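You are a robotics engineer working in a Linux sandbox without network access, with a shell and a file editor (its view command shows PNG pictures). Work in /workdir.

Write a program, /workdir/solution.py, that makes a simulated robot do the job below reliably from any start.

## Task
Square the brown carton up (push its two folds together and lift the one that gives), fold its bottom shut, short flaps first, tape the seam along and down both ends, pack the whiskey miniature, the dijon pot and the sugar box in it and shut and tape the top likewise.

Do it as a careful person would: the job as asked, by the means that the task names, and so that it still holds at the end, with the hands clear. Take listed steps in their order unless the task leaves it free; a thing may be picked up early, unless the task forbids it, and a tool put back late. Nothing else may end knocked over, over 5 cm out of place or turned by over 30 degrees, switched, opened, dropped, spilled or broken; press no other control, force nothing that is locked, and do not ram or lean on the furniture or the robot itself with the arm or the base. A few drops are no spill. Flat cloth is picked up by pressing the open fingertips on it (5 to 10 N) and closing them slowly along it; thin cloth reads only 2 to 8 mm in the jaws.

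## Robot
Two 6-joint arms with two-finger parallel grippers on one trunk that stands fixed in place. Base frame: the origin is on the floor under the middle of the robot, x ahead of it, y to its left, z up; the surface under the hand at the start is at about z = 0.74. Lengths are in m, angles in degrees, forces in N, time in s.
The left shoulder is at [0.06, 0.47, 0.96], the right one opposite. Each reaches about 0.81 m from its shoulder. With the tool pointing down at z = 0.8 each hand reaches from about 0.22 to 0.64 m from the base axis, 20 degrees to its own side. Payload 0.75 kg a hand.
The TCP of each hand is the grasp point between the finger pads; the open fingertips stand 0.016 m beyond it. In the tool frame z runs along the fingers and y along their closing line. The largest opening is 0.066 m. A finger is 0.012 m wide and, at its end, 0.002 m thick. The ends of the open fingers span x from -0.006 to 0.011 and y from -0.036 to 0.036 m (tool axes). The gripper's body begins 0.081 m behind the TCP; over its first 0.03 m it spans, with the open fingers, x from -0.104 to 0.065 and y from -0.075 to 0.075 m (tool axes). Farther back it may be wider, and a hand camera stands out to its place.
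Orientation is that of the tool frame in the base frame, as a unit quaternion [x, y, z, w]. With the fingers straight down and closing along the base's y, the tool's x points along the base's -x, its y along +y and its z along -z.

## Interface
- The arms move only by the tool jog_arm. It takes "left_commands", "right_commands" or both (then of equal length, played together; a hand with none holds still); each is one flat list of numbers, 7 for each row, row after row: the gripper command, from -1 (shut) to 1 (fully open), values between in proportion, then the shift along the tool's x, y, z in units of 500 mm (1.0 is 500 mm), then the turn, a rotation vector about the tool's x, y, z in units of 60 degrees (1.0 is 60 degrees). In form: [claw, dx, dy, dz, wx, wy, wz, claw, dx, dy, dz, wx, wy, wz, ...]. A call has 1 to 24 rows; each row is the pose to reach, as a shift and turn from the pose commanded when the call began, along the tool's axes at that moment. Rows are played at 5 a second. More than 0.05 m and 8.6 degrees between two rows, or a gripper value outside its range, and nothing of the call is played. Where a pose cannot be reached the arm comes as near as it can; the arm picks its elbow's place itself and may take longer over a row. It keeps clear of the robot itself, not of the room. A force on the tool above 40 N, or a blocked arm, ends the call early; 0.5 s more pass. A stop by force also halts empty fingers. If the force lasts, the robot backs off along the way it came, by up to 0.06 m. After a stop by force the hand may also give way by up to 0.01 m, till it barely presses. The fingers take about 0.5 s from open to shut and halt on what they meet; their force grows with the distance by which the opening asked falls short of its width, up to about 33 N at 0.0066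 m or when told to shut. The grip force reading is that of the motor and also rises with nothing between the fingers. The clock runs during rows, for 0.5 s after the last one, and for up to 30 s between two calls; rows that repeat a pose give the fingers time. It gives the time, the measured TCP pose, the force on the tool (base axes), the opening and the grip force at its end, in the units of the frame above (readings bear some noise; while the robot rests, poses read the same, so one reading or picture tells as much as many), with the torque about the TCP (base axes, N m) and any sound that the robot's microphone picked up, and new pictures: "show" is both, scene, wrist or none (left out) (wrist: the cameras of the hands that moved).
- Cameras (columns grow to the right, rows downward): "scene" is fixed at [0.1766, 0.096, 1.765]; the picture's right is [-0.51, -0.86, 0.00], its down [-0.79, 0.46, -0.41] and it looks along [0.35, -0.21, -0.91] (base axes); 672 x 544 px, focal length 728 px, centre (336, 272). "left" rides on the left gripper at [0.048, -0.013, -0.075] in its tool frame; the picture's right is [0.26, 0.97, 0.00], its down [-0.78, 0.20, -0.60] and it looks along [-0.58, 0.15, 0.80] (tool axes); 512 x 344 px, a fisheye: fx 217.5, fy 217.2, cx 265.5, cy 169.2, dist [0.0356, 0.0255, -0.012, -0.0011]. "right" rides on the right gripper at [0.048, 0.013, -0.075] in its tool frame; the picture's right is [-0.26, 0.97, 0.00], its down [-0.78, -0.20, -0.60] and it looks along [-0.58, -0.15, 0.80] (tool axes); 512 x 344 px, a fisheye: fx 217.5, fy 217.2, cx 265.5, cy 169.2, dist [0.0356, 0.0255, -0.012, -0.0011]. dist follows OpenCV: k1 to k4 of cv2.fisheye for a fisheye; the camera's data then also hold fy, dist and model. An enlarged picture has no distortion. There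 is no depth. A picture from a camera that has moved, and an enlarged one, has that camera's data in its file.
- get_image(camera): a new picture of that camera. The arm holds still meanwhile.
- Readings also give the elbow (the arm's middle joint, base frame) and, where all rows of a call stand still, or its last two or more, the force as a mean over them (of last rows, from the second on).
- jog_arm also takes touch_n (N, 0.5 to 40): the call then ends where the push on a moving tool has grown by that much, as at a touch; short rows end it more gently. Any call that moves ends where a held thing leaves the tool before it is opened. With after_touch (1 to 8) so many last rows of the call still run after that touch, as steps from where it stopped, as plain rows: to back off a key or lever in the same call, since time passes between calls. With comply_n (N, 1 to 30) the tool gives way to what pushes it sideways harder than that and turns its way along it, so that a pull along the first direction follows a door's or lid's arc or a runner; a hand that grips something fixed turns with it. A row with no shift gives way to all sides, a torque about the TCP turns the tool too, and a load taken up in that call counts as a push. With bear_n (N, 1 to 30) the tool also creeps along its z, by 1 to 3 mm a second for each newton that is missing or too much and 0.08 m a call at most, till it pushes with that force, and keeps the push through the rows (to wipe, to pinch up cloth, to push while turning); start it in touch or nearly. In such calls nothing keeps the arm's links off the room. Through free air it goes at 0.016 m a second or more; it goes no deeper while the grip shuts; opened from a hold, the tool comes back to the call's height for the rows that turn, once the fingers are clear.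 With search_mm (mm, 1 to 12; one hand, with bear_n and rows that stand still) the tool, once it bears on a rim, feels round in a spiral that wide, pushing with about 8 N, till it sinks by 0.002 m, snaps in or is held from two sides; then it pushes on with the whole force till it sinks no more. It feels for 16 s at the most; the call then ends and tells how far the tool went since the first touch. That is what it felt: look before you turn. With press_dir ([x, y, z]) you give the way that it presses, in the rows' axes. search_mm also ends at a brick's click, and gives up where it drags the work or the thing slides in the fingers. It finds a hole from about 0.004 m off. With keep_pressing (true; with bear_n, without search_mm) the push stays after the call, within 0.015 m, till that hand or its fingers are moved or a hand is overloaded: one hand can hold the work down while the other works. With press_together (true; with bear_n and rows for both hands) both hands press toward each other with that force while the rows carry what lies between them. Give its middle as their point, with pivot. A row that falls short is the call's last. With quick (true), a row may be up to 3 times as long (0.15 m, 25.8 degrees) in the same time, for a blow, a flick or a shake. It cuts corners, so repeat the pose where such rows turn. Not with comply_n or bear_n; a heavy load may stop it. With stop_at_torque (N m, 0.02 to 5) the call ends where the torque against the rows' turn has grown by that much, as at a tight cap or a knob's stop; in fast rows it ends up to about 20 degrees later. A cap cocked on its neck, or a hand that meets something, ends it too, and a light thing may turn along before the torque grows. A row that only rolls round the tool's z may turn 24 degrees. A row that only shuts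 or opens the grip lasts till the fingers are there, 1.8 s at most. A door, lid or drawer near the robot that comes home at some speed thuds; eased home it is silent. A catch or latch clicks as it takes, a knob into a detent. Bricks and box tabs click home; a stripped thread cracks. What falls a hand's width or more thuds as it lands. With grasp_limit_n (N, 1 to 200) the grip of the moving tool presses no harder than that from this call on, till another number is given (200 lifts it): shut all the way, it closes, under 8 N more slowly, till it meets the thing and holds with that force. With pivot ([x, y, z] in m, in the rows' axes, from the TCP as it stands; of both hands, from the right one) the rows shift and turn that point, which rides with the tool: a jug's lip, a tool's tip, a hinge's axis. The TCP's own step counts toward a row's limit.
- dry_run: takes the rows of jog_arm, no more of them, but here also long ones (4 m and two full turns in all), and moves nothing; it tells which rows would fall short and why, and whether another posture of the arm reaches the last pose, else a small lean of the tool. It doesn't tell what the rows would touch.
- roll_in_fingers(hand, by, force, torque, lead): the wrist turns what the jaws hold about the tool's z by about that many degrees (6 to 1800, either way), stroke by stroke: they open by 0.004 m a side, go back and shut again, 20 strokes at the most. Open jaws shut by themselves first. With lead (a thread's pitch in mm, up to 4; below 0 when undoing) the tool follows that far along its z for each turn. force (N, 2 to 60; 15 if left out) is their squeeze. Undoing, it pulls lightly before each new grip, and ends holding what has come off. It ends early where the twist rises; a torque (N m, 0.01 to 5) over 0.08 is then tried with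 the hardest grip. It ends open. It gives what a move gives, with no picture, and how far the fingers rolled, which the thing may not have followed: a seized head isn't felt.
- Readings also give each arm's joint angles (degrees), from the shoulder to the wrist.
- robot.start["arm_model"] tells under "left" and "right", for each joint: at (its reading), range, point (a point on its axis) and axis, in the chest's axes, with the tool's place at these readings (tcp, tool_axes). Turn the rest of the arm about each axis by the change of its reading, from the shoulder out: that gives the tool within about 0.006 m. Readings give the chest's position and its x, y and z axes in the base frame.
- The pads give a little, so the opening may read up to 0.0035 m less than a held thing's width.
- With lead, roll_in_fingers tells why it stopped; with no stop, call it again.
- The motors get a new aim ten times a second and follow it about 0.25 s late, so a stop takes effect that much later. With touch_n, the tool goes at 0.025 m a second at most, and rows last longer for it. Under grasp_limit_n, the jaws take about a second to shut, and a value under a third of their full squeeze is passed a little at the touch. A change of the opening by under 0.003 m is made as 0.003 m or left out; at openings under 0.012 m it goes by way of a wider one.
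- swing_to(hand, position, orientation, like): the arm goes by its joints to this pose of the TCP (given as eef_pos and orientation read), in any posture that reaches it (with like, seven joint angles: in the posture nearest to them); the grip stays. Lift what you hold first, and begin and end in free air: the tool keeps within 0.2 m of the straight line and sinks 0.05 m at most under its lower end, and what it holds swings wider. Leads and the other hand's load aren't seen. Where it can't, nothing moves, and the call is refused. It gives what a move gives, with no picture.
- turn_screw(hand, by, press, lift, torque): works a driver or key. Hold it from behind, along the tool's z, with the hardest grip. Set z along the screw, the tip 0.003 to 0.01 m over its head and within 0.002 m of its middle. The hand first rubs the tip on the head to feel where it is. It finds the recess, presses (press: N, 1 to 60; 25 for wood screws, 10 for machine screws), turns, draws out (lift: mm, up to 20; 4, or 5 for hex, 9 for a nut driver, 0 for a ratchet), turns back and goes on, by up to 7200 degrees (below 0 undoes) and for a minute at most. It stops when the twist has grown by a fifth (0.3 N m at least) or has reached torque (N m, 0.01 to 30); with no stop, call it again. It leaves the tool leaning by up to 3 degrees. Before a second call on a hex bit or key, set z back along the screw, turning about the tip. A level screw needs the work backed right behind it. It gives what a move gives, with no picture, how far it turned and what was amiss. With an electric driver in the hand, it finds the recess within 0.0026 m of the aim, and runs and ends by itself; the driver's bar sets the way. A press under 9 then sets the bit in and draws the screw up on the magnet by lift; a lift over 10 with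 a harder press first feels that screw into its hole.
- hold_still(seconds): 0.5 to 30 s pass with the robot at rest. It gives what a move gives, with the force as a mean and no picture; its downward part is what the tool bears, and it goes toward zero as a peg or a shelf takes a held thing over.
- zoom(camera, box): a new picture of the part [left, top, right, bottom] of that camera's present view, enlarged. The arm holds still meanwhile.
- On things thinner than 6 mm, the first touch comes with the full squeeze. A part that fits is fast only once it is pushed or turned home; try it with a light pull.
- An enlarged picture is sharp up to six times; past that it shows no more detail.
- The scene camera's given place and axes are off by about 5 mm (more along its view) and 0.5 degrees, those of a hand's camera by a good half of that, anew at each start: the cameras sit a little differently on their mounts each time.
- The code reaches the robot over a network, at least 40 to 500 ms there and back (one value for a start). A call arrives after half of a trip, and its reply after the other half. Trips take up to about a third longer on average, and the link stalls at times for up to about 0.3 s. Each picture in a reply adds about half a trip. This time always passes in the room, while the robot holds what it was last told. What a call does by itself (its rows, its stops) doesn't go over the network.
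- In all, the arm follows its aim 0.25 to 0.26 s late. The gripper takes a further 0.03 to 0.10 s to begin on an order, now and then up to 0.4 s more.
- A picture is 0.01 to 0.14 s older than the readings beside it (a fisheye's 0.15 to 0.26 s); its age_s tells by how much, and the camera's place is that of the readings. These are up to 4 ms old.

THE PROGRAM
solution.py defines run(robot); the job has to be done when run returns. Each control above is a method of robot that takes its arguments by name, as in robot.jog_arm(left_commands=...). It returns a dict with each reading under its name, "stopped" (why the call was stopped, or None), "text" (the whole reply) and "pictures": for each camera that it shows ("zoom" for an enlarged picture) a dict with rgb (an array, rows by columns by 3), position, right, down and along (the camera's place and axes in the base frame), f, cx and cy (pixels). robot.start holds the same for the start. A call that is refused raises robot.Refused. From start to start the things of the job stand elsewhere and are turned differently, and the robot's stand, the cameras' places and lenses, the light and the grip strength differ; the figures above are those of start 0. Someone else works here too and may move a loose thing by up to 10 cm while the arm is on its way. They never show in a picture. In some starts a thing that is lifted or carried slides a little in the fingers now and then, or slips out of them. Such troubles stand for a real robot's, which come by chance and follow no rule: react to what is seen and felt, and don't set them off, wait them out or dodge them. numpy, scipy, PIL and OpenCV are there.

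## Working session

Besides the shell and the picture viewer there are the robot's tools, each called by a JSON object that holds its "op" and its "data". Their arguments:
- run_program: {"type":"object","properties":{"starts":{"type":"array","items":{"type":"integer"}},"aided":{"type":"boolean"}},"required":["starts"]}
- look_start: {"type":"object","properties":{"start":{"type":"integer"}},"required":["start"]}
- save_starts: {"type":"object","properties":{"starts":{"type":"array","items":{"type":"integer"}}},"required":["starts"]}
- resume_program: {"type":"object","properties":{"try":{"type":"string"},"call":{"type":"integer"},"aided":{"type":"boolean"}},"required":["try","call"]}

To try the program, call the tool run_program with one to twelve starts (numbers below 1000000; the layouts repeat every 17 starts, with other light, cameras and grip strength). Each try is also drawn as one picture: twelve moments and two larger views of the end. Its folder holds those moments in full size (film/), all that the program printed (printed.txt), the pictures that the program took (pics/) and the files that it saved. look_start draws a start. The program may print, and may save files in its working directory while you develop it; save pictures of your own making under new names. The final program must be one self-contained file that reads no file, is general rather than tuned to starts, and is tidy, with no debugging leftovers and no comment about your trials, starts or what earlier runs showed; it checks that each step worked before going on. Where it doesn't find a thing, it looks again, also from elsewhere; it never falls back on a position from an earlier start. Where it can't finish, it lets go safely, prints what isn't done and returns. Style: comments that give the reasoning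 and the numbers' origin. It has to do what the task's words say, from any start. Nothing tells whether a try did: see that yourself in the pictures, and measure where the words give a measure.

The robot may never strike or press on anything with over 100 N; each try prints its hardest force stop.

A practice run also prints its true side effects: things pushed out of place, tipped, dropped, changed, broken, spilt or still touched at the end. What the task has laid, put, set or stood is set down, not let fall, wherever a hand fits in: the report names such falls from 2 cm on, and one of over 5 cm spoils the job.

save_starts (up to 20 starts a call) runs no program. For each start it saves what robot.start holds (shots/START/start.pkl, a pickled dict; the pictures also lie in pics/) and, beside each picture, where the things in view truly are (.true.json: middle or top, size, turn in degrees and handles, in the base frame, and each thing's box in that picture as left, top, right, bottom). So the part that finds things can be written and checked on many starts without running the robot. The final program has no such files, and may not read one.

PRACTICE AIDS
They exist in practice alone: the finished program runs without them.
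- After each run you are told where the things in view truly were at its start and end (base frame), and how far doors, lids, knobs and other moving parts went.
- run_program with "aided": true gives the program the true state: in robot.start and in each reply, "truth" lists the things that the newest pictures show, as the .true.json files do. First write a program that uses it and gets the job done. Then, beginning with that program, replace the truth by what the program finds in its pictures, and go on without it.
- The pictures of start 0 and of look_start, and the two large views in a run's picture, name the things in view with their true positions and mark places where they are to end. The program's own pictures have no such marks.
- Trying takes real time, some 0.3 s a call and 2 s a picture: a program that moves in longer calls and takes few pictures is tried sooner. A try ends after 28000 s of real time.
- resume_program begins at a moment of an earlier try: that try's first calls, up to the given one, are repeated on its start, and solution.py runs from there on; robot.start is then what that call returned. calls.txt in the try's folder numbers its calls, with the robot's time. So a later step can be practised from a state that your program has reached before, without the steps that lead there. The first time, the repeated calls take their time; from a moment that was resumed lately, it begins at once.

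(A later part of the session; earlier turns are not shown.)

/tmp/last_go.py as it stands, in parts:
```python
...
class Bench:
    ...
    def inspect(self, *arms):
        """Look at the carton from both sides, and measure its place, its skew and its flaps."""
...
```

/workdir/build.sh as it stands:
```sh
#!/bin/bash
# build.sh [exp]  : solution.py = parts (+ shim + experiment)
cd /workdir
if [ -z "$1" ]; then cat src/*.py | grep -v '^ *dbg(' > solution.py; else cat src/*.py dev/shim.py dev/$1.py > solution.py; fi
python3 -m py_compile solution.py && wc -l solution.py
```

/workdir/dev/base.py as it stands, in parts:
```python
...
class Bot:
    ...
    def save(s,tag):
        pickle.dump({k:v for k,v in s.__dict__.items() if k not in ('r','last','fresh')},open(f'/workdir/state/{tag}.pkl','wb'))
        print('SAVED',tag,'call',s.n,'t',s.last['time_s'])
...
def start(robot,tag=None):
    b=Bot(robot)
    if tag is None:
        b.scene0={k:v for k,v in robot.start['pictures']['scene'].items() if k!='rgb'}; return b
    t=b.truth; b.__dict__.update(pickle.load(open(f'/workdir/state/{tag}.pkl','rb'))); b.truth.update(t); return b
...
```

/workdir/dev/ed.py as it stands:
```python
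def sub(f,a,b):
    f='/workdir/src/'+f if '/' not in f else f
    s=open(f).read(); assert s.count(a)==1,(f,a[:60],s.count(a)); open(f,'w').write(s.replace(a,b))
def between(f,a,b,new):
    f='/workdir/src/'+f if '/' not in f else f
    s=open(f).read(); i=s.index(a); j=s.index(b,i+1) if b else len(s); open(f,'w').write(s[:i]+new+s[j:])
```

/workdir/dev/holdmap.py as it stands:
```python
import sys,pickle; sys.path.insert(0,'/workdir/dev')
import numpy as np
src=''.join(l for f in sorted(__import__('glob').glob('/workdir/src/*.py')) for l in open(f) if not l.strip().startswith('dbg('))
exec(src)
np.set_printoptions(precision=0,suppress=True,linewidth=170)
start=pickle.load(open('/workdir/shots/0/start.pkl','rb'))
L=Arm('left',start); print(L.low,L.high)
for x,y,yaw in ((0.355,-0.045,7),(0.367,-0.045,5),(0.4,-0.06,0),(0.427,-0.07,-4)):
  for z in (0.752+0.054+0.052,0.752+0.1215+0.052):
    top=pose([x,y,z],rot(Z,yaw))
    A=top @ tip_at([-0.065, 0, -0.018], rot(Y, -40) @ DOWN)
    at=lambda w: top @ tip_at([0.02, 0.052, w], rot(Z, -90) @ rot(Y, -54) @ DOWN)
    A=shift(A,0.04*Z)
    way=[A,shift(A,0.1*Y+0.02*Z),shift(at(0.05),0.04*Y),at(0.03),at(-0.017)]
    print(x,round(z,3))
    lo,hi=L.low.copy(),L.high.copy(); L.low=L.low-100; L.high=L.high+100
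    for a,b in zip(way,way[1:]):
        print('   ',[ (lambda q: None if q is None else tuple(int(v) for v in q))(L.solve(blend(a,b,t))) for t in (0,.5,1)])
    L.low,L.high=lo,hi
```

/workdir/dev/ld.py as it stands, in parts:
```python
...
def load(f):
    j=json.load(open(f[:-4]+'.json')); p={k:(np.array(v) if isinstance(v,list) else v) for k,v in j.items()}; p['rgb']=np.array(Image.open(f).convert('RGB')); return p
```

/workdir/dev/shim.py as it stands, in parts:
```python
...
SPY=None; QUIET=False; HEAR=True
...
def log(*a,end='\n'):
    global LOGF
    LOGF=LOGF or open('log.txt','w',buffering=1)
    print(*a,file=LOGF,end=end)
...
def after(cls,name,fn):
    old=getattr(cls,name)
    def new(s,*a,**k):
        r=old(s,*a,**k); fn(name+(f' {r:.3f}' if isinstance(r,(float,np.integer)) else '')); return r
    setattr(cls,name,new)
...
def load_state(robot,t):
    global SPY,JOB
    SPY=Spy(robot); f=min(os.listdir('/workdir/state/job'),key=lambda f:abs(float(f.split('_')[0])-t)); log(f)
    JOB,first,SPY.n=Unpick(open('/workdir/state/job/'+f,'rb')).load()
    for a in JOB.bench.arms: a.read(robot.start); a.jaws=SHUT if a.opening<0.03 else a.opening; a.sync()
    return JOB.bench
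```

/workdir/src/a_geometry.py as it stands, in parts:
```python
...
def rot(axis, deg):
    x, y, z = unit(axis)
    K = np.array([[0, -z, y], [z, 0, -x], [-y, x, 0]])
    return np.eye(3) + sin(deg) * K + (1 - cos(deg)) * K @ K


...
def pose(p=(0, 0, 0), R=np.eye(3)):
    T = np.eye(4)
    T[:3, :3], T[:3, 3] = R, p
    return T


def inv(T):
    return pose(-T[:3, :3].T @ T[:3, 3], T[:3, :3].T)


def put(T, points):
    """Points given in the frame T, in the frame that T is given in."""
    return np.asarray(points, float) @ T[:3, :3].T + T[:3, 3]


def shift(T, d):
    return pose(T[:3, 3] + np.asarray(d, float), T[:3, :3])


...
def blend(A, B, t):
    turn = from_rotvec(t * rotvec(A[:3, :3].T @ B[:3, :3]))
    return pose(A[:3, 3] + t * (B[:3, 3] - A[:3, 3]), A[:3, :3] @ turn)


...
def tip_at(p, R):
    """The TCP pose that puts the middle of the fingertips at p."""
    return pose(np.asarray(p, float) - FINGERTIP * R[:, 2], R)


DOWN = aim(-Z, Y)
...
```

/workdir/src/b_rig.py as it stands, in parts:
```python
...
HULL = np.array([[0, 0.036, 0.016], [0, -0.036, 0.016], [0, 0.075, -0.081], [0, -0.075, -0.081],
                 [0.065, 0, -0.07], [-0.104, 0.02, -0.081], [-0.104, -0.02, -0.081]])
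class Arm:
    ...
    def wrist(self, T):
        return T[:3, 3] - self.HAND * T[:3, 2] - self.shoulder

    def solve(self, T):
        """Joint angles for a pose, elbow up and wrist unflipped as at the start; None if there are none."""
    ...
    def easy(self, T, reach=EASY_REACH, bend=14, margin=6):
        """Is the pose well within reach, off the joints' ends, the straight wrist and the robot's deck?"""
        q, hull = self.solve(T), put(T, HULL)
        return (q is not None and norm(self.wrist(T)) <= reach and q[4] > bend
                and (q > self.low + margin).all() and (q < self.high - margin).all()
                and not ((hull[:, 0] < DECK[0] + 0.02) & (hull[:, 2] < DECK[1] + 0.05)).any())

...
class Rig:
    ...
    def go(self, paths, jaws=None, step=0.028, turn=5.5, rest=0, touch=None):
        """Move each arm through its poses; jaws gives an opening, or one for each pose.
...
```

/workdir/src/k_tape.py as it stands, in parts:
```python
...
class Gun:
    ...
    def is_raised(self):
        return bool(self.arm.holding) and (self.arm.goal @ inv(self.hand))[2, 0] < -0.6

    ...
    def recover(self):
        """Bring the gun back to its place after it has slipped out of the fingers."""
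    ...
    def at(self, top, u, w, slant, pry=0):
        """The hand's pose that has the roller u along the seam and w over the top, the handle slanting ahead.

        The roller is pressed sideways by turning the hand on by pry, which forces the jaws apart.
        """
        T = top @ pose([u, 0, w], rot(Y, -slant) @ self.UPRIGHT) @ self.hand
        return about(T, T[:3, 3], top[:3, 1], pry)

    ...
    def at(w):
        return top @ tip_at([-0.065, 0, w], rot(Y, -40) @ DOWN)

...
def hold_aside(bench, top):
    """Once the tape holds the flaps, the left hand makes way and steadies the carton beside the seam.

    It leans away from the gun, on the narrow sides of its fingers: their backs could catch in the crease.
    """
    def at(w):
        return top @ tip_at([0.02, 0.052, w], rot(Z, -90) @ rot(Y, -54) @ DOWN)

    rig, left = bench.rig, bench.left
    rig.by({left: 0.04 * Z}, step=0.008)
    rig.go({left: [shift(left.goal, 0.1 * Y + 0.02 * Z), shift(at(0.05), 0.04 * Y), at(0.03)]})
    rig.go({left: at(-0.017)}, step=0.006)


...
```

```bash
cd /workdir && python3 - <<'E'
import sys; sys.path.insert(0,'dev')
from ed import *
sub('k_tape.py',"""    rig.go({left: [shift(left.goal, 0.1 * Y + 0.02 * Z), shift(at(0.05), 0.04 * Y), at(0.03)]})
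""","""    # On the way it is righted, since the straight way would lead through the stretched wrist.
    righted = top @ tip_at([-0.03, 0.14, 0.05], rot(Z, -45) @ rot(Y, -15) @ DOWN)
    rig.go({left: [shift(left.goal, 0.1 * Y + 0.02 * Z), righted, shift(at(0.05), 0.05 * Y), at(0.03)]})
""")
sub('k_tape.py',"""        return bool(self.arm.holding) and (self.arm.goal @ inv(self.hand))[2, 0] < -0.6""",
"""        return bool(self.arm.holding and (self.arm.goal @ inv(self.hand))[2, 0] < -0.6)""")
sub('/workdir/dev/holdmap.py',"way=[A,shift(A,0.1*Y+0.02*Z),shift(at(0.05),0.04*Y),","way=[A,shift(A,0.1*Y+0.02*Z),top @ tip_at([-0.03, 0.14, 0.05], rot(Z, -45) @ rot(Y, -15) @ DOWN),shift(at(0.05),0.05*Y),")
sub('/workdir/dev/holdmap.py',"""    for a,b in zip(way,way[1:]):
        print('   ',[ (lambda q: None if q is None else tuple(int(v) for v in q))(L.solve(blend(a,b,t))) for t in (0,.5,1)])
""","""    P=[blend(a,b,t) for a,b in zip(way,way[1:]) for t in np.linspace(0,1,10)]
    Q=np.array([L.solve(T) for T in P]); H=np.array([put(inv(top)@T,HULL) for T in P[10:]]).reshape(-1,3)
    H=H[H[:,2]>0.06]
    print('   ',Q.min(0),Q.max(0),np.abs(np.diff(Q,axis=0)).max(),round(H[:,1].min(),3),all(L.easy(T,0.6,5,3) for T in P))
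""")
E
python3 dev/holdmap.py
```

```text
[-175. -104.    2. -175. -105. -175.] [175.  70. 178. 175. 126. 175.]
0.355 0.858
    [  40.   10.   59.  -44.   23. -124.] [ 80.  46. 114.  98.  77. 105.] 23.024955091825923 0.024 True
0.355 0.925
    [  40.    5.   51.  -42.   30. -103.] [ 80.  43. 109.  80.  85.  97.] 17.945759997282778 0.024 True
0.367 0.858
    [  38.   12.   61.  -45.   26. -120.] [ 79.  45. 111.  92.  74. 103.] 20.650809205346697 0.025 True
0.367 0.925
    [  38.    6.   54.  -42.   34. -102.] [ 79.  42. 106.  77.  82.  95.] 16.405159830075412 0.025 True
0.4 0.858
    [  35.   18.   59.  -46.   34. -109.] [76. 46. 99. 78. 69. 96.] 15.854612265047706 0.025 True
0.4 0.925
    [ 35.  14.  52. -42.  42. -96.] [76. 43. 94. 68. 77. 88.] 13.23209050319727 0.025 True
0.427 0.858
    [  33.   23.   57.  -46.   41. -102.] [73. 47. 92. 69. 65. 90.] 13.220895365670579 0.025 True
0.427 0.925
    [ 33.  19.  50. -41.  50. -91.] [73. 44. 85. 62. 73. 81.] 11.408916591381654 0.025 True
```

```bash
cd /workdir && ./build.sh go && cat src/e_find.py src/f_sight.py
```

```text
2378 solution.py


# ---------------------------------------------------------------------------
# Finding things in a picture
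# ---------------------------------------------------------------------------

def colours(pic):
    """Masks by colour. The measures are log(red/green) and log(green/blue), which shade leaves alone."""
    log = np.log(cv2.blur(pic['rgb'], (3, 3)).astype(np.float32) + 8)
    u, v, bright = log[..., 0] - log[..., 1], log[..., 1] - log[..., 2], log[..., 1]
    grey = (np.abs(u) < 0.22) & (np.abs(v) < 0.22) & (bright > 4.3)
    # Each camera has its own cast; what is nearly grey shows it.
    if grey.mean() > 0.02:
        u, v = u - np.median(u[grey]), v - np.median(v[grey])
    lit = log.max(2) > 3.7
    return {'grey': (np.abs(u) < 0.09) & (np.abs(v) < 0.12) & (bright > 4.3),
            'brown': (u > 0.03) & (u < 0.6) & (v > 0.12) & lit,  # card, tape and, alas, wood
            'red': (u > 0.5) & (u - v > 0.25) & lit,
            'green': (u < -0.04) & (v > 0.17) & lit,
            'amber': (v > 0.85) & (u > 0.25) & lit}


def find_rectangle(pic, height, half, inside, outside, turns):
    """The level rectangle whose rim best parts two colours, and the share of the rim that does."""
    cell, band = 0.005, 0.025
    x, y = np.mgrid[0:1:cell, -1:0.8:cell]
    pixels = project(pic, np.dstack([x, y, np.full_like(x, height)])).astype(np.float32)
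    masks = colours(pic)
    top_view = cv2.remap(masks[inside].astype(np.float32) - masks[outside], pixels, None, cv2.INTER_LINEAR)
    n = int((np.hypot(*half) + band) / cell) + 1
    dx, dy = np.mgrid[-n:n + 1, -n:n + 1] * cell
    best = (-1.0, None)
    for turn in turns:
        beyond = np.maximum(np.abs(dx * cos(turn) + dy * sin(turn)) - half[0],
                            np.abs(dy * cos(turn) - dx * sin(turn)) - half[1])
        rim = (-np.sign(beyond) * (np.abs(beyond) < band)).astype(np.float32)
        score = cv2.filter2D(top_view, -1, rim / np.abs(rim).sum(), borderType=cv2.BORDER_CONSTANT)
        k = score.argmax()
        best = max(best, (score.flat[k], pose([x.flat[k], y.flat[k], height], rot(Z, turn))), key=lambda b: b[0])
    return best[1], best[0]


def blobs(pic, colour, height, least):
    """Patches of a colour, largest first, as (pixel, area in m2 if it lay at that height)."""
    mask = cv2.morphologyEx(colours(pic)[colour].astype(np.uint8), cv2.MORPH_CLOSE, np.ones((5, 5), np.uint8))
    _, _, stats, middles = cv2.connectedComponentsWithStats(mask)
    found = []
    for pixel, count in zip(middles[1:], stats[1:, cv2.CC_STAT_AREA]):
        area = count * (norm(on_plane(pic, pixel, height) - pic['position']) / pic['f'])**2
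        if count > 12 and area > least:
            found.append((pixel, area))
    return sorted(found, key=lambda f: -f[1])


def fit_solid(pic, edges, parts, T, spread, tries=1):
    """Refine a thing's pose; spread is for shifts along and turns about the base's axes."""
    def placed(x):
        return twist(x, T[:3, 3]) @ T

    def model(x, hide):
        return (pic, *solid_wire(placed(x), parts, pic['position'], hide))

    blur = max(3.0, 0.7 * spread[0] * pic['f'] / norm(T[:3, 3] - pic['position']))
    x, quality = fit(edges, model, np.zeros(6), spread, blur, tries)
    return placed(x), quality


def past_rim(board, p):
    """How far a place lies outside the board; below zero on it."""
    return (np.abs(put(inv(board), p))[:2] - BOARD_HALF).max()


def fit_good(pic, edges, good, pixel, board):
    """The pose, standing or lying, that best explains a patch of a good's colour, and how well."""
    sizes = np.array(good.size)
    square = sizes[0] != sizes[1]
    rests = [rot(Z, a) for a in (range(0, 180, 30) if square else [0])]
    rests += [rot(Z, a) @ rot(X, 90) for a in range(0, 180 if square else 360, 30)]
    rests += [rot(Z, a) @ rot(Y, 90) for a in (range(0, 180, 30) if square else [])]
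    mask = colours(pic)[good.colour]
    best = (-1.0, None, 0.0)
    for R in rests:
        standing, half = R[2, 2] > 0.9, np.abs(R[2]) @ sizes / 2
        mark = good.mark * R[:, 2] + (0.6 * half * Z if square else 0)
        past = past_rim(board, on_plane(pic, pixel, BOARD + half + mark[2]) - mark)
        floor = np.interp(past, [-0.008, 0.012], [BOARD, TABLE])
        start = pose(on_plane(pic, pixel, floor + half + mark[2]) - mark, R)
        lean = 8 if -0.005 < past < 0.035 else 0.5  # it may lean on the board's rim
        T, quality = fit_solid(pic, edges, good.parts, start,
                               [0.009, 0.009, 0.003, lean, lean, 0 if standing and not square else 15])
        # The outline has to enclose the colour; and things mostly stand.
        outline = project(pic, solid_wire(T, good.parts, pic['position'], False)[0])
        inner = cv2.fillConvexPoly(np.zeros(mask.shape, np.uint8), cv2.convexHull(outline.astype(np.int32)), 1)
        around = cv2.dilate(inner, np.ones((21, 21), np.uint8))
        quality *= (mask & (inner > 0)).sum() / max(1, (mask & (around > 0)).sum())
        best = max(best, (quality + 0.05 * standing, T, quality), key=lambda b: b[0])
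    return best[1], best[2]


def find_gun(pic):
    """The lying tape gun by its red hub and red handle: its pose and the match, or None."""
    height = BOARD + GUN_HALF_WIDTH
    reds = blobs(pic, 'red', height + 0.02, 0.0008)[:4]
    edges, best = Edges(pic), None
    for hub, area in reds:
        for handle, _ in reds:
            a, b = on_plane(pic, hub, height + 0.025), on_plane(pic, handle, height + 0.008)
            if 0.003 < area < 0.007 and 0.08 < norm(a - b) < 0.16:
                R = rot(Z, heading(a - b) - heading(HUB - HANDLE))
                start = pose([*(a - R @ HUB)[:2], height], R)
                found = fit_solid(pic, edges, GUN, start, [0.007, 0.007, 0.002, 0.5, 0.5, 4], tries=2)
                best = found if best is None or found[1] > best[1] else best
    return best


class Sight:
    """Where the carton is, and how far off the cameras and the arms' readings are.

    The readings of the joints are off by constant angles and each camera sits a
    little askew. Every picture of the carton tells something about all of
    these, so they are estimated together in one Kalman filter.
    """

    SLOTS = {'scene': 6, 'left': 12, 'right': 24}  # after the carton's six; a hand has mount, then joints
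    # The outline of the open fingertips, as the left camera sees it on the plane of their ends (tool x, y).
    FINGERS = [[(0.001, -0.0545), (0.007, -0.0383), (0.007, -0.0336), (-0.0025, -0.0335), (-0.02, -0.0397)],
               [(0.003, 0.0545), (0.0073, 0.0368), (0.007, 0.033), (-0.0025, 0.0333), (-0.02, 0.045)]]

    def __init__(self, rig):
        self.rig = rig
        self.arms = {arm.name: arm for arm in rig.arms}
        self.mount = {camera: np.eye(4) for camera in self.SLOTS}
        self.eye = np.array(rig.robot.start['pictures']['scene']['position'])
        self.carton = np.eye(4)
        # The spreads follow the robot's description, with room for its worse cases.
        hand = [0.003] * 3 + [0.35] * 3 + [1.2, 0.7, 0.8, 3.5, 2.5, 2.5]
        self.cov = np.diag(np.square([0] * 6 + [0.007] * 3 + [0.6] * 3 + hand + hand))

    def expect(self, T, shift_by, turn_by):
        """The carton has been moved to about T, give or take these along and about the base's axes."""
        self.carton = T
        self.cov[:6], self.cov[:, :6] = 0, 0
        self.cov[:6, :6] = np.diag(np.square([*shift_by, *turn_by]))

    def picture(self, camera, box=None):
        """A new picture, with the camera put where it truly is."""
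        if box is None:
            pic = self.rig.call('get_image', camera=camera)['pictures'][camera]
        else:
            pic = self.rig.call('zoom', camera=camera, box=[float(v) for v in box])['pictures']['zoom']
        pic = {**pic, **{key: np.array(pic[key]) for key in ('position', 'right', 'down', 'along')}}
        arm = self.arms.get(camera)
        return self.corrected({'camera': camera, 'raw': pic, **({'q': arm.q, 'reading': arm.reading} if arm else {})})

    def corrected(self, pic):
        T, arm = self.mount[pic['camera']], self.arms.get(pic['camera'])
        if arm:
            pic = {**pic, 'chain': arm.chain(pic['q'] + arm.offset)}
            T = pic['chain'][0] @ T @ inv(pic['reading'])
        return {**pic, **moved(pic['raw'], T)}

    def effects(self, pic):
        """How each unknown shifts and turns the carton as this picture shows it."""
        tool, *joints = pic.get('chain', (np.eye(4), [], []))
        axes = tool[:3, :3].T
        hinges = [(axis, pic['position']) for axis in axes] + list(zip(*joints))
        columns = [[*axis, 0, 0, 0] for axis in axes]
        columns += [[*np.radians(np.cross(axis, self.carton[:3, 3] - point)), *axis] for axis, point in hinges]
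        H = np.eye(6, len(self.cov))
        first = self.SLOTS[pic['camera']]
        H[:, first:first + len(columns)] = -np.transpose(columns)
        return H

    def learn_mount(self, pic):
        """The open fingertips are in every picture of a hand's camera and show how it sits."""
        arm, first = self.arms[pic['camera']], self.SLOTS[pic['camera']]
        lines = [(np.array([*a, FINGERTIP]), np.array([*b, FINGERTIP]))
                 for outline in np.multiply(self.FINGERS, [1, arm.out[1]]) for a, b in zip(outline, outline[1:])]
        along = [(a + t * (b - a), unit(b - a)) for a, b in lines for t in np.linspace(0.15, 0.85, 8)]
        points, tangents = np.transpose(along, (1, 0, 2))
        pic = self.corrected(pic)
        in_tool = moved(pic, inv(pic['chain'][0]))

        def model(x, _):
            return moved(in_tool, twist(x, CAMERA)), points, tangents, np.ones(len(points), bool)

        edges, spread = Edges(pic), np.array([0.003] * 3 + [0.05] * 3)
        x, quality = fit(edges, model, np.zeros(6), spread, 10)
        if quality > 0.7:
            # A turn of the camera looks like a shift at the fingertips; the filter sorts them out.
            H = np.zeros((3, len(self.cov)))
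            H[:, first:first + 6] = np.hstack([np.eye(3), np.radians(np.cross(np.eye(3), FINGERTIP * Z - CAMERA)).T])
            noise = doubt(edges, model, x, spread)[:3, :3] + 0.0005**2 * np.eye(3)
            self.absorb(lambda: (x[:3], H), noise, rounds=1)

    def learn(self, pic, plates, shape=(), spread=(), least=0.45):
        """Fit the carton in a picture and take in the result.

        plates(shape) gives its panels; the shape is fitted along, within its
        spread. False if the picture does not show the carton as expected.
        """
        pic = self.corrected(pic)
        if pic['camera'] in self.arms:
            # The offsets change a little with the posture, so older pictures count for less.
            joints = self.SLOTS[pic['camera']] + 6 + np.arange(6)
            self.cov[joints, joints] += 0.06**2
        H = self.effects(pic)
        floor = np.diag(np.square([0.001] * 3 + [0.3] * 3))  # what is left after a full calibration
        expected = H @ self.cov @ H.T + floor
        root = np.linalg.cholesky(expected)

        def shown(x):
            return twist(root @ x[:6], self.carton[:3, 3]) @ self.carton

        def model(x, hide):
            return (pic, *carton_wire(shown(x), plates(x[6:]), pic['position'] if hide else None))

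        edges = Edges(pic, colours(pic)['brown'])
        spread = np.array([1.2] * 6 + list(spread))
        scale = pic['f'] / norm(self.carton[:3, 3] - pic['position'])
        blur = np.clip(1.2 * scale * np.sqrt(np.trace(expected[:3, :3])), 6, 30)
        x, self.quality = fit(edges, model, [0] * 6 + list(shape), spread, blur, tries=4 if blur > 20 else 2)
        cov = doubt(edges, model, x, spread)
        seen, noise = root @ x[:6], root @ cov[:6, :6] @ root.T + floor
        # 35 is far out for the chi-square of six numbers.
        if self.quality < least or seen @ np.linalg.solve(expected + noise, seen) > 35:
            return False
        from_camera = inv(camera_pose(pic)) @ shown(x)

        def measure():
            now = self.corrected(pic)
            T = camera_pose(now) @ from_camera
            misfit = [*(T[:3, 3] - self.carton[:3, 3]), *rotvec(T[:3, :3] @ self.carton[:3, :3].T)]
            return np.array(misfit), self.effects(now)

        self.absorb(measure, noise)
        return True

    def agreement(self, views, T, plates):
        """How much of such a carton's outline lies on edges, less how much does not; views are (picture, edges)."""
        total = 0.0
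        for pic, edges in views:
            pixels, tangents, _ = wire(edges, lambda *_: (pic, *carton_wire(T, plates, pic['position'])), None)
            total += (edges.support(pixels, tangents, 2.5) - 0.45).sum()
        return total

    def search(self, pic, plates, near):
        """Look for the carton within 0.12 m of the pose near, at any slant; gives the match and the pose."""
        edges, best = Edges(pic, colours(pic)['brown']), (-1.0, near)
        steps = np.mgrid[-0.12:0.121:0.004, -0.12:0.121:0.004, :1].reshape(3, -1).T
        for turn in range(-44, 45, 4):
            T = about(near, near[:3, 3], Z, turn)
            points, tangents, seen = carton_wire(T, plates, pic['position'])
            points, tangents = points[seen][::2], tangents[seen][::2]
            score = edges.support(project(pic, points + steps[:, None]),
                                  project(pic, points + 0.001 * tangents) - project(pic, points), 2.5).mean(1)
            best = max(best, (score.max(), shift(T, steps[score.argmax()])), key=lambda b: b[0])
        return best

    def absorb(self, measure, noise, rounds=3):
        """A Kalman update; it is repeated since a wrist can be off by more than a linear step."""
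        total = np.zeros(len(self.cov))
        for _ in range(rounds):
            misfit, H = measure()
            gain = self.cov @ H.T @ np.linalg.inv(H @ self.cov @ H.T + noise)
            step = gain @ (misfit + H @ total) - total
            self.amend(step)
            total += step
        self.cov -= gain @ H @ self.cov
        self.cov = (self.cov + self.cov.T) / 2

    def amend(self, d):
        self.carton = twist(d[:6], self.carton[:3, 3]) @ self.carton
        for camera, i in self.SLOTS.items():
            arm = self.arms.get(camera)
            middle = CAMERA if arm else self.eye
            self.mount[camera] = twist(d[i:i + 6], middle) @ self.mount[camera]
            if arm:
                # The arm stays where it is; only its goal is now known better.
                arm.offset = arm.offset + d[i + 6:i + 12]
                arm.goal_q = arm.goal_q + d[i + 6:i + 12]
                arm.goal = arm.chain(arm.goal_q)[0]
```

{"op": "resume_program", "data": {"try": "119_start14", "call": 740, "aided": true}}

```text
start 14: the program ran to its end; ended at 1454 s after 106 calls; force stops 0; side effects: none; picture: runs/120_start14/film.png
truly, at the start (base frame, m): brown carton middle [0.36, -0.263, 0.754], turned -85.0 degrees; whiskey miniature middle [0.314, -0.007, 0.792], turned 22.0 degrees; brown carton inside top [0.316, -0.267, 0.825], turned -85.0 degrees; dijon pot middle [0.338, 0.137, 0.778], turned -74.0 degrees; sugar box middle [0.49, -0.057, 0.791], turned -41.0 degrees; brown carton back wall middle [0.373, -0.402, 0.763], turned to 178.0 degrees (shut 90.0, open 0.0); grey packing board middle [0.349, -0.31, 0.746], turned -89.0 degrees; brown carton back bottom flap middle [0.287, -0.41, 0.763], turned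 to 0.0 degrees (shut 90.0, open 0.0); brown carton left wall middle [0.357, -0.233, 0.76], turned to 2.0 degrees (shut 90.0, open 0.0); brown carton front bottom flap middle [0.274, -0.271, 0.754], turned to 0.0 degrees (shut 90.0, open 0.0); brown carton left bottom flap middle [0.275, -0.241, 0.76], turned to 0.0 degrees (shut 90.0, open 0.0); brown carton back top flap middle [0.459, -0.394, 0.763], turned to 0.0 degrees (shut 90.0, open 0.0); brown carton left top flap middle [0.439, -0.225, 0.76], turned to 0.0 degrees (shut 90.0, open 0.0); brown carton front top flap middle [0.446, -0.255, 0.754], turned to 0.0 degrees (shut 90.0, open 0.0); carton leaflet middle [0.661, -0.306, 0.873], turned -92.0 degrees; red tape gun middle [0.352, -0.625, 0.781], turned 1.0 degrees
truly, at the end (base frame, m): brown carton middle [0.367, -0.117, 0.804], turned -174.0 degrees; red tape gun middle [0.37, -0.615, 0.781], turned 1.0 degrees
truly, parts that move: brown carton back wall turns from 90 (shut) to 0 (open) degrees: 178 at the start, 45 to 178 on the way, 92.7 at the end; brown carton back bottom flap turns from 90 (shut) to 0 (open) degrees: 0 at the start, 0 to 90.4 on the way, 90 at the end; brown carton left wall turns from 90 (shut) to 0 (open) degrees: 2 at the start, 2 to 135 on the way, 87.3 at the end; brown carton front bottom flap turns from 90 (shut) to 0 (open) degrees: 0 at the start, -0.1 to 90.5 on the way, 90 at the end; brown carton left bottom flap turns from 90 (shut) to 0 (open) degrees: 0 at the start, 0 to 163.4 on the way, 90.4 at the end; brown carton back top flap turns from 90 (shut) to 0 (open) degrees: 0 at the start, -107.5 to 90.4 on the way, 90.2 at the end; brown carton left top flap turns from 90 (shut) to 0 (open) degrees: 0 at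 the start, -0.1 to 166.3 on the way, 92.1 at the end; brown carton front top flap turns from 90 (shut) to 0 (open) degrees: 0 at the start, -107.9 to 90.4 on the way, 90.2 at the end
D12#840 D13#846
```

```bash
cd /workdir && cat dev/exp.py | head -40; tail -12 runs/109_start5/log.txt | cut -c1-200; sed -n '410,420p' runs/109_start5/calls.txt | cut -c1-150; tail -5 runs/099_start3/calls.txt | cut -c1-150; grep -n "D1[01]" runs/099_start3/log.txt runs/099_start3/printed.txt | cut -c1-200
```

```text
def run(robot):
    b=load_state(robot,robot.start['time_s']); rig=b.rig; l,r=b.left,b.right
    def tipz(a): return (put(inv(b.top)@a.pose,FINGERTIP*Z)*1e3).round()
    def free():
        at=lambda w: b.top@tip_at([0.0,-0.04,w],rot(Z,90)@rot(Y,-35)@DOWN)
        rig.go({l:at_l(0.0)},step=0.006)
        rig.travel({r:at(0.03)},{r:OPEN}); rig.go({r:at(-0.025)},step=0.006); log('  right holds',r.force.round(),tipz(r))
        for w in (0.02,0.035,0.05,0.065,0.08):
            rig.go({l:at_l(w)},step=0.006); log('  pull',w,tipz(l),l.force.round(),tipz(r),r.force.round())
            if tipz(l)[2]>w*1e3-8: break
        rig.go({r:at(0.04)},step=0.008); b.inspect()
    for name,R,jaws,c in (('two54',rot(Z,-90)@rot(Y,-54)@DOWN,OPEN,0.008),('one42',slanted(l,42),SHUT,0.002),('one54',slanted(l,54),SHUT,0.002)):
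        for d in (0.02,0.028,0.036,0.044):
            top=b.top; at_l=lambda w: top@tip_at([0.02,0.052,w+c],R)
            if d==0.02 or was: rig.travel({l:at_l(0.02)},{l:jaws})
            was=False
            try: rig.go({l:at_l(-d)},step=0.006,rest=2)
            except Trouble as e: log('stop')
            F,z=l.force.round(),tipz(l)
            rig.go({l:at_l(0.018)},step=0.006,rest=1)
            log(name,d,F,z,'->',tipz(l),l.force.round())
            if tipz(l)[2]<c*1e3+9: was=True; free(); break
 # 479
  inspect l0.71 r0.56 s0.72 skew 3 [88, 88, 42, 72] # 495 true [ 0.418 -0.07   0.873] yaw -1.4 err [ 1. -0.  2.] 0.0 backB=90 backT=1 backW=93 frontB=90 frontT=0 leftB=90 leftT=0 leftW=87 rightB=90 ri
  TROUBLE the right hand cannot reach [ 0.58 -0.34  0.86] ows
    new = {arm: arm.row(blend(path[i], path[i + 1], t), np.interp(t, [0, 1], widths[arm][i:i + 2]),
                ~~~~~~~^^^^^^^^^^^^^^^^^^^^^^^^^^^^^^^^^^^^^^^^^^^^^^^^^^^^^^^^^^^^^^^^^^^^^^^^^^^^
                        rows[arm][-1]) for arm, path in paths.items()}
                        ^^^^^^^^^^^^^^
  File "solution.py", line 323, in row
    raise Trouble(f'the {self.name} hand cannot reach {goal[:3, 3].round(2)}')
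<run_path>.Trouble: the right hand cannot reach [ 0.58 -0.34  0.86]
 # 515
   # 524  
410 650.1 s jog_arm
411 652.0 s jog_arm
412 657.2 s jog_arm
413 662.1 s jog_arm
414 665.2 s jog_arm
415 667.6 s jog_arm
416 668.9 s jog_arm
417 672.9 s jog_arm
418 674.8 s jog_arm
419 675.8 s jog_arm
420 676.9 s jog_arm
820 1521.6 s jog_arm
821 1525.8 s jog_arm
822 1530.1 s jog_arm
823 1532.2 s jog_arm
824 1532.4 s get_image
runs/099_start3/log.txt:51:D10#651 t=1174 {'rip': 12, 'snap': 2}
runs/099_start3/log.txt:56:D11#734 t=1338 {'rip': 12, 'snap': 2}
runs/099_start3/printed.txt:1:D0#70 [stop] 94 D1#187 D2#258 D3#277 D4#298 D5#318 D6#338 D7#424 D8#449 D9#485 [stop] 605 D10#651 D11#734 [stop] 823 TROUBLE in taping the top # 823 : the tape gun slippe
```

```bash
cd /workdir
sed -n '354p' runs/109_start5/calls.txt; grep -n "D6\|stop\|TROUBLE" runs/109_start5/log.txt | cut -c1-160; sed -n '734p' runs/099_start3/calls.txt; ls state/job | awk -F_ '{if (($1>570&&$1<600)||($1>1336&&$1<1340)) print}'; ls -la --time-style=full-iso runs/109_start5/log.txt runs/099_start3/log.txt | cut -c30-; python3 - <<'E'
import json,glob
for s in (5,3):
    for f in glob.glob(f'/workdir/shots/{s}/*.true.json')+glob.glob(f'/workdir/shots/{s}/pics/*.true.json'):
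        for t in (lambda j: j if isinstance(j,list) else j.get('things',[]))(json.load(open(f))):
            if 'gun' in t['name']: print(s,t)
E
```

```text
354 544.4 s hold_still
28:D6#354 t=544 {}
34:  [stop] 417 stopped in row 14 (right hand): the held thing left the tool; the commanded pose is now the measured one
35:  TROUBLE the right hand cannot reach [ 0.57 -0.34  0.86] ows
45:  TROUBLE the right hand cannot reach [ 0.58 -0.34  0.86] ows
55:  TROUBLE the right hand cannot reach [ 0.58 -0.34  0.86] ows
734 1338.5 s hold_still
1338.5_0.3994_-0.1761.pkl
1339.3_0.3972_-0.1747.pkl
571.0_0.4046_-0.1717.pkl
571.4_0.3978_-0.1773.pkl
575.0_0.3561_-0.1606.pkl
583.8_0.3600_-0.1658.pkl
588.6_0.3967_-0.1762.pkl
590.6_0.3678_-0.1590.pkl
 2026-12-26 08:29:59.901235153 +0000 runs/099_start3/log.txt
 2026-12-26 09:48:35.329460580 +0000 runs/109_start5/log.txt
3 {'name': 'red tape gun', 'centre': [0.456, -0.479, 0.781], 'size': [0.307, 0.125, 0.058], 'yaw': 0.0, 'tilt': 0, 'foot_top_z': [0.752, 0.81], 'handles': [[0.362, -0.497, 0.781]], 'box': [594, 132, 672, 335]}
3 {'name': 'red tape gun', 'centre': [0.456, -0.479, 0.781], 'size': [0.307, 0.125, 0.058], 'yaw': 0.0, 'tilt': 0, 'foot_top_z': [0.752, 0.81], 'handles': [[0.362, -0.497, 0.781]], 'box': [88, 68, 186, 215]}
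3 {'name': 'red tape gun', 'centre': [0.456, -0.479, 0.781], 'size': [0.307, 0.125, 0.058], 'yaw': 0.0, 'tilt': 0, 'foot_top_z': [0.752, 0.81], 'handles': [[0.362, -0.497, 0.781]], 'box': [8, 55, 33, 114]}
```

```bash
cd /workdir && ls state/job | grep "^544"; cat > dev/exp.py <<'E'
def run(robot):
    late=robot.start['time_s']>1000
    b=load_state(robot,1338.5 if late else 544.4); gun=JOB.gun
    if gun.home is None: gun.home=pose(put(b.board,[0.1425,-0.315-0.0515,0.029]),rot(Z,0))
    log('home',gun.home[:3,3],b.board[:3,3])
    b.right.holding='tape gun'
    for n_ in ('slew','seize','put_back','take'): after(Gun,n_,lambda t:(log(t,'#',SPY.n),SPY.get_image(camera='scene'),log('   ',{k:(v['centre'],v['yaw'],v.get('tilt')) for k,v in SPY.fresh.items() if 'gun' in k})))
    gun.recover()
    b.inspect()
E
./build.sh exp
```

```text
544.4_0.4073_-0.1778.pkl
544.7_0.3596_-0.1616.pkl
2385 solution.py
```

{"op": "resume_program", "data": {"try": "109_start5", "call": 417, "aided": true}}

```text
start 5: the program ran to its end; ended at 781 s after 68 calls; force stops 0; side effects: none; picture: runs/121_start5/film.png
truly, at the start (base frame, m): brown carton middle [0.472, -0.029, 0.754], turned -90.0 degrees; whiskey miniature middle [0.428, 0.197, 0.792], turned 85.0 degrees; brown carton inside top [0.428, -0.029, 0.825], turned -90.0 degrees; dijon pot middle [0.527, 0.25, 0.785], turned -83.0 degrees; sugar box middle [0.621, 0.118, 0.791], turned 100.0 degrees; brown carton back bottom flap middle [0.385, -0.169, 0.763], turned to 0.0 degrees (shut 90.0, open 0.0); brown carton front bottom flap middle [0.386, -0.029, 0.754], turned to 0.0 degrees (shut 90.0, open 0.0); brown carton left bottom flap middle [0.39, 0.001, 0.76], turned to 0.0 degrees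 (shut 90.0, open 0.0); brown carton back wall middle [0.472, -0.169, 0.763], turned to 178.0 degrees (shut 90.0, open 0.0); brown carton left wall middle [0.472, 0.001, 0.76], turned to 2.0 degrees (shut 90.0, open 0.0); grey packing board middle [0.497, -0.1, 0.746], turned -90.0 degrees; brown carton back top flap middle [0.558, -0.17, 0.763], turned to 0.0 degrees (shut 90.0, open 0.0); brown carton left top flap middle [0.555, 0.0, 0.76], turned to 0.0 degrees (shut 90.0, open 0.0); brown carton front top flap middle [0.559, -0.03, 0.754], turned to 0.0 degrees (shut 90.0, open 0.0)
truly, at the end (base frame, m): brown carton middle [0.413, -0.142, 0.873], turned -1.0 degrees; whiskey miniature middle [0.308, 0.46, 0.78], turned 86.0 degrees; brown carton inside top [0.414, -0.07, 0.918], turned -1.0 degrees; dijon pot middle [0.426, 0.461, 0.773], turned -83.0 degrees; sugar box middle [0.55, 0.458, 0.779], turned 103.0 degrees; brown carton front bottom flap middle [0.413, -0.106, 0.924], turned to 90.2 degrees (shut 90.0, open 0.0); brown carton back bottom flap middle [0.422, -0.034, 0.924], turned to 90.1 degrees (shut 90.0, open 0.0); brown carton left bottom flap middle [0.351, -0.07, 0.92], turned to 89.9 degrees (shut 90.0, open 0.0); brown carton right bottom flap middle [0.484, -0.07, 0.92], turned to 89.9 degrees (shut 90.0, open 0.0); brown carton back wall middle [0.423, 0.001, 0.873], turned to 92.7 degrees (shut 90.0, open 0.0); brown carton left wall middle [0.316, -0.068, 0.873], turned to 87.3 degrees (shut 90.0, open 0.0); brown carton right wall middle [0.519, -0.073, 0.873], turned to 87.3 degrees (shut 90.0, open 0.0); brown carton front top flap middle [0.413, -0.142, 0.787], turned to 0.4 degrees (shut 90.0, open 0.0); brown carton back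 top flap middle [0.423, 0.001, 0.787], turned to 1.2 degrees (shut 90.0, open 0.0); brown carton left top flap middle [0.316, -0.068, 0.791], turned to 0.0 degrees (shut 90.0, open 0.0); grey packing board middle [0.497, -0.1, 0.746], turned -90.0 degrees
truly, parts that move: brown carton back bottom flap turns from 90 (shut) to 0 (open) degrees: 0 at the start, 0 to 90.4 on the way, 90.1 at the end; brown carton front bottom flap turns from 90 (shut) to 0 (open) degrees: 0 at the start, -0.6 to 90.4 on the way, 90.2 at the end; brown carton left bottom flap turns from 90 (shut) to 0 (open) degrees: 0 at the start, 0 to 151.3 on the way, 89.9 at the end; brown carton back wall turns from 90 (shut) to 0 (open) degrees: 178 at the start, 45 to 178 on the way, 92.7 at the end; brown carton left wall turns from 90 (shut) to 0 (open) degrees: 2 at the start, 2 to 135 on the way, 87.3 at the end; brown carton back top flap turns from 90 (shut) to 0 (open) degrees: 0 at the start, -2 to 3.3 on the way, 1.2 at the end; brown carton left top flap turns from 90 (shut) to 0 (open) degrees: 0 at the start, 0 to 0 on the way, 0 at the end; brown carton front top flap turns from 90 (shut) to 0 (open) degrees: 0 at the start, -1.9 to 3 on the way, 0.4 at the end
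```

```bash
cd /workdir && cut -c1-200 runs/121_start5/log.txt; python3 -c "
from PIL import Image
im=Image.open('runs/121_start5/film.png'); print(im.size); im.resize((1100,int(im.size[1]*1100/im.size[0]))).save('v/a.png')"
```

```text
544.4_0.4073_-0.1778.pkl
home [ 0.637 -0.466  0.781] [ 0.495 -0.1    0.752]
seize # 377
    {'red tape gun': ([0.511, -0.418, 0.781], 168.0, 0)}
slew # 382
    {'red tape gun': ([0.506, -0.336, 0.781], -81.0, 0)}
seize # 402
    {'red tape gun': ([0.507, -0.336, 0.781], -82.0, 0)}
take # 406
    {'red tape gun': ([0.455, -0.436, 1.012], 168.0, 90)}
put_back # 413
    {'red tape gun': ([0.496, -0.415, 0.781], 0.0, 0)}
  inspect l0.67 r0.65 s0.68 skew 3 [88, 88, 87, 72] # 422 true [ 0.418 -0.07   0.873] yaw -1.4 err [ 0. -1.  1.] -0.3 backB=90 backT=1 backW=93 frontB=90 frontT=0 leftB=90 leftT=0 leftW=87 rightB=90 r
(1280, 1000)
```

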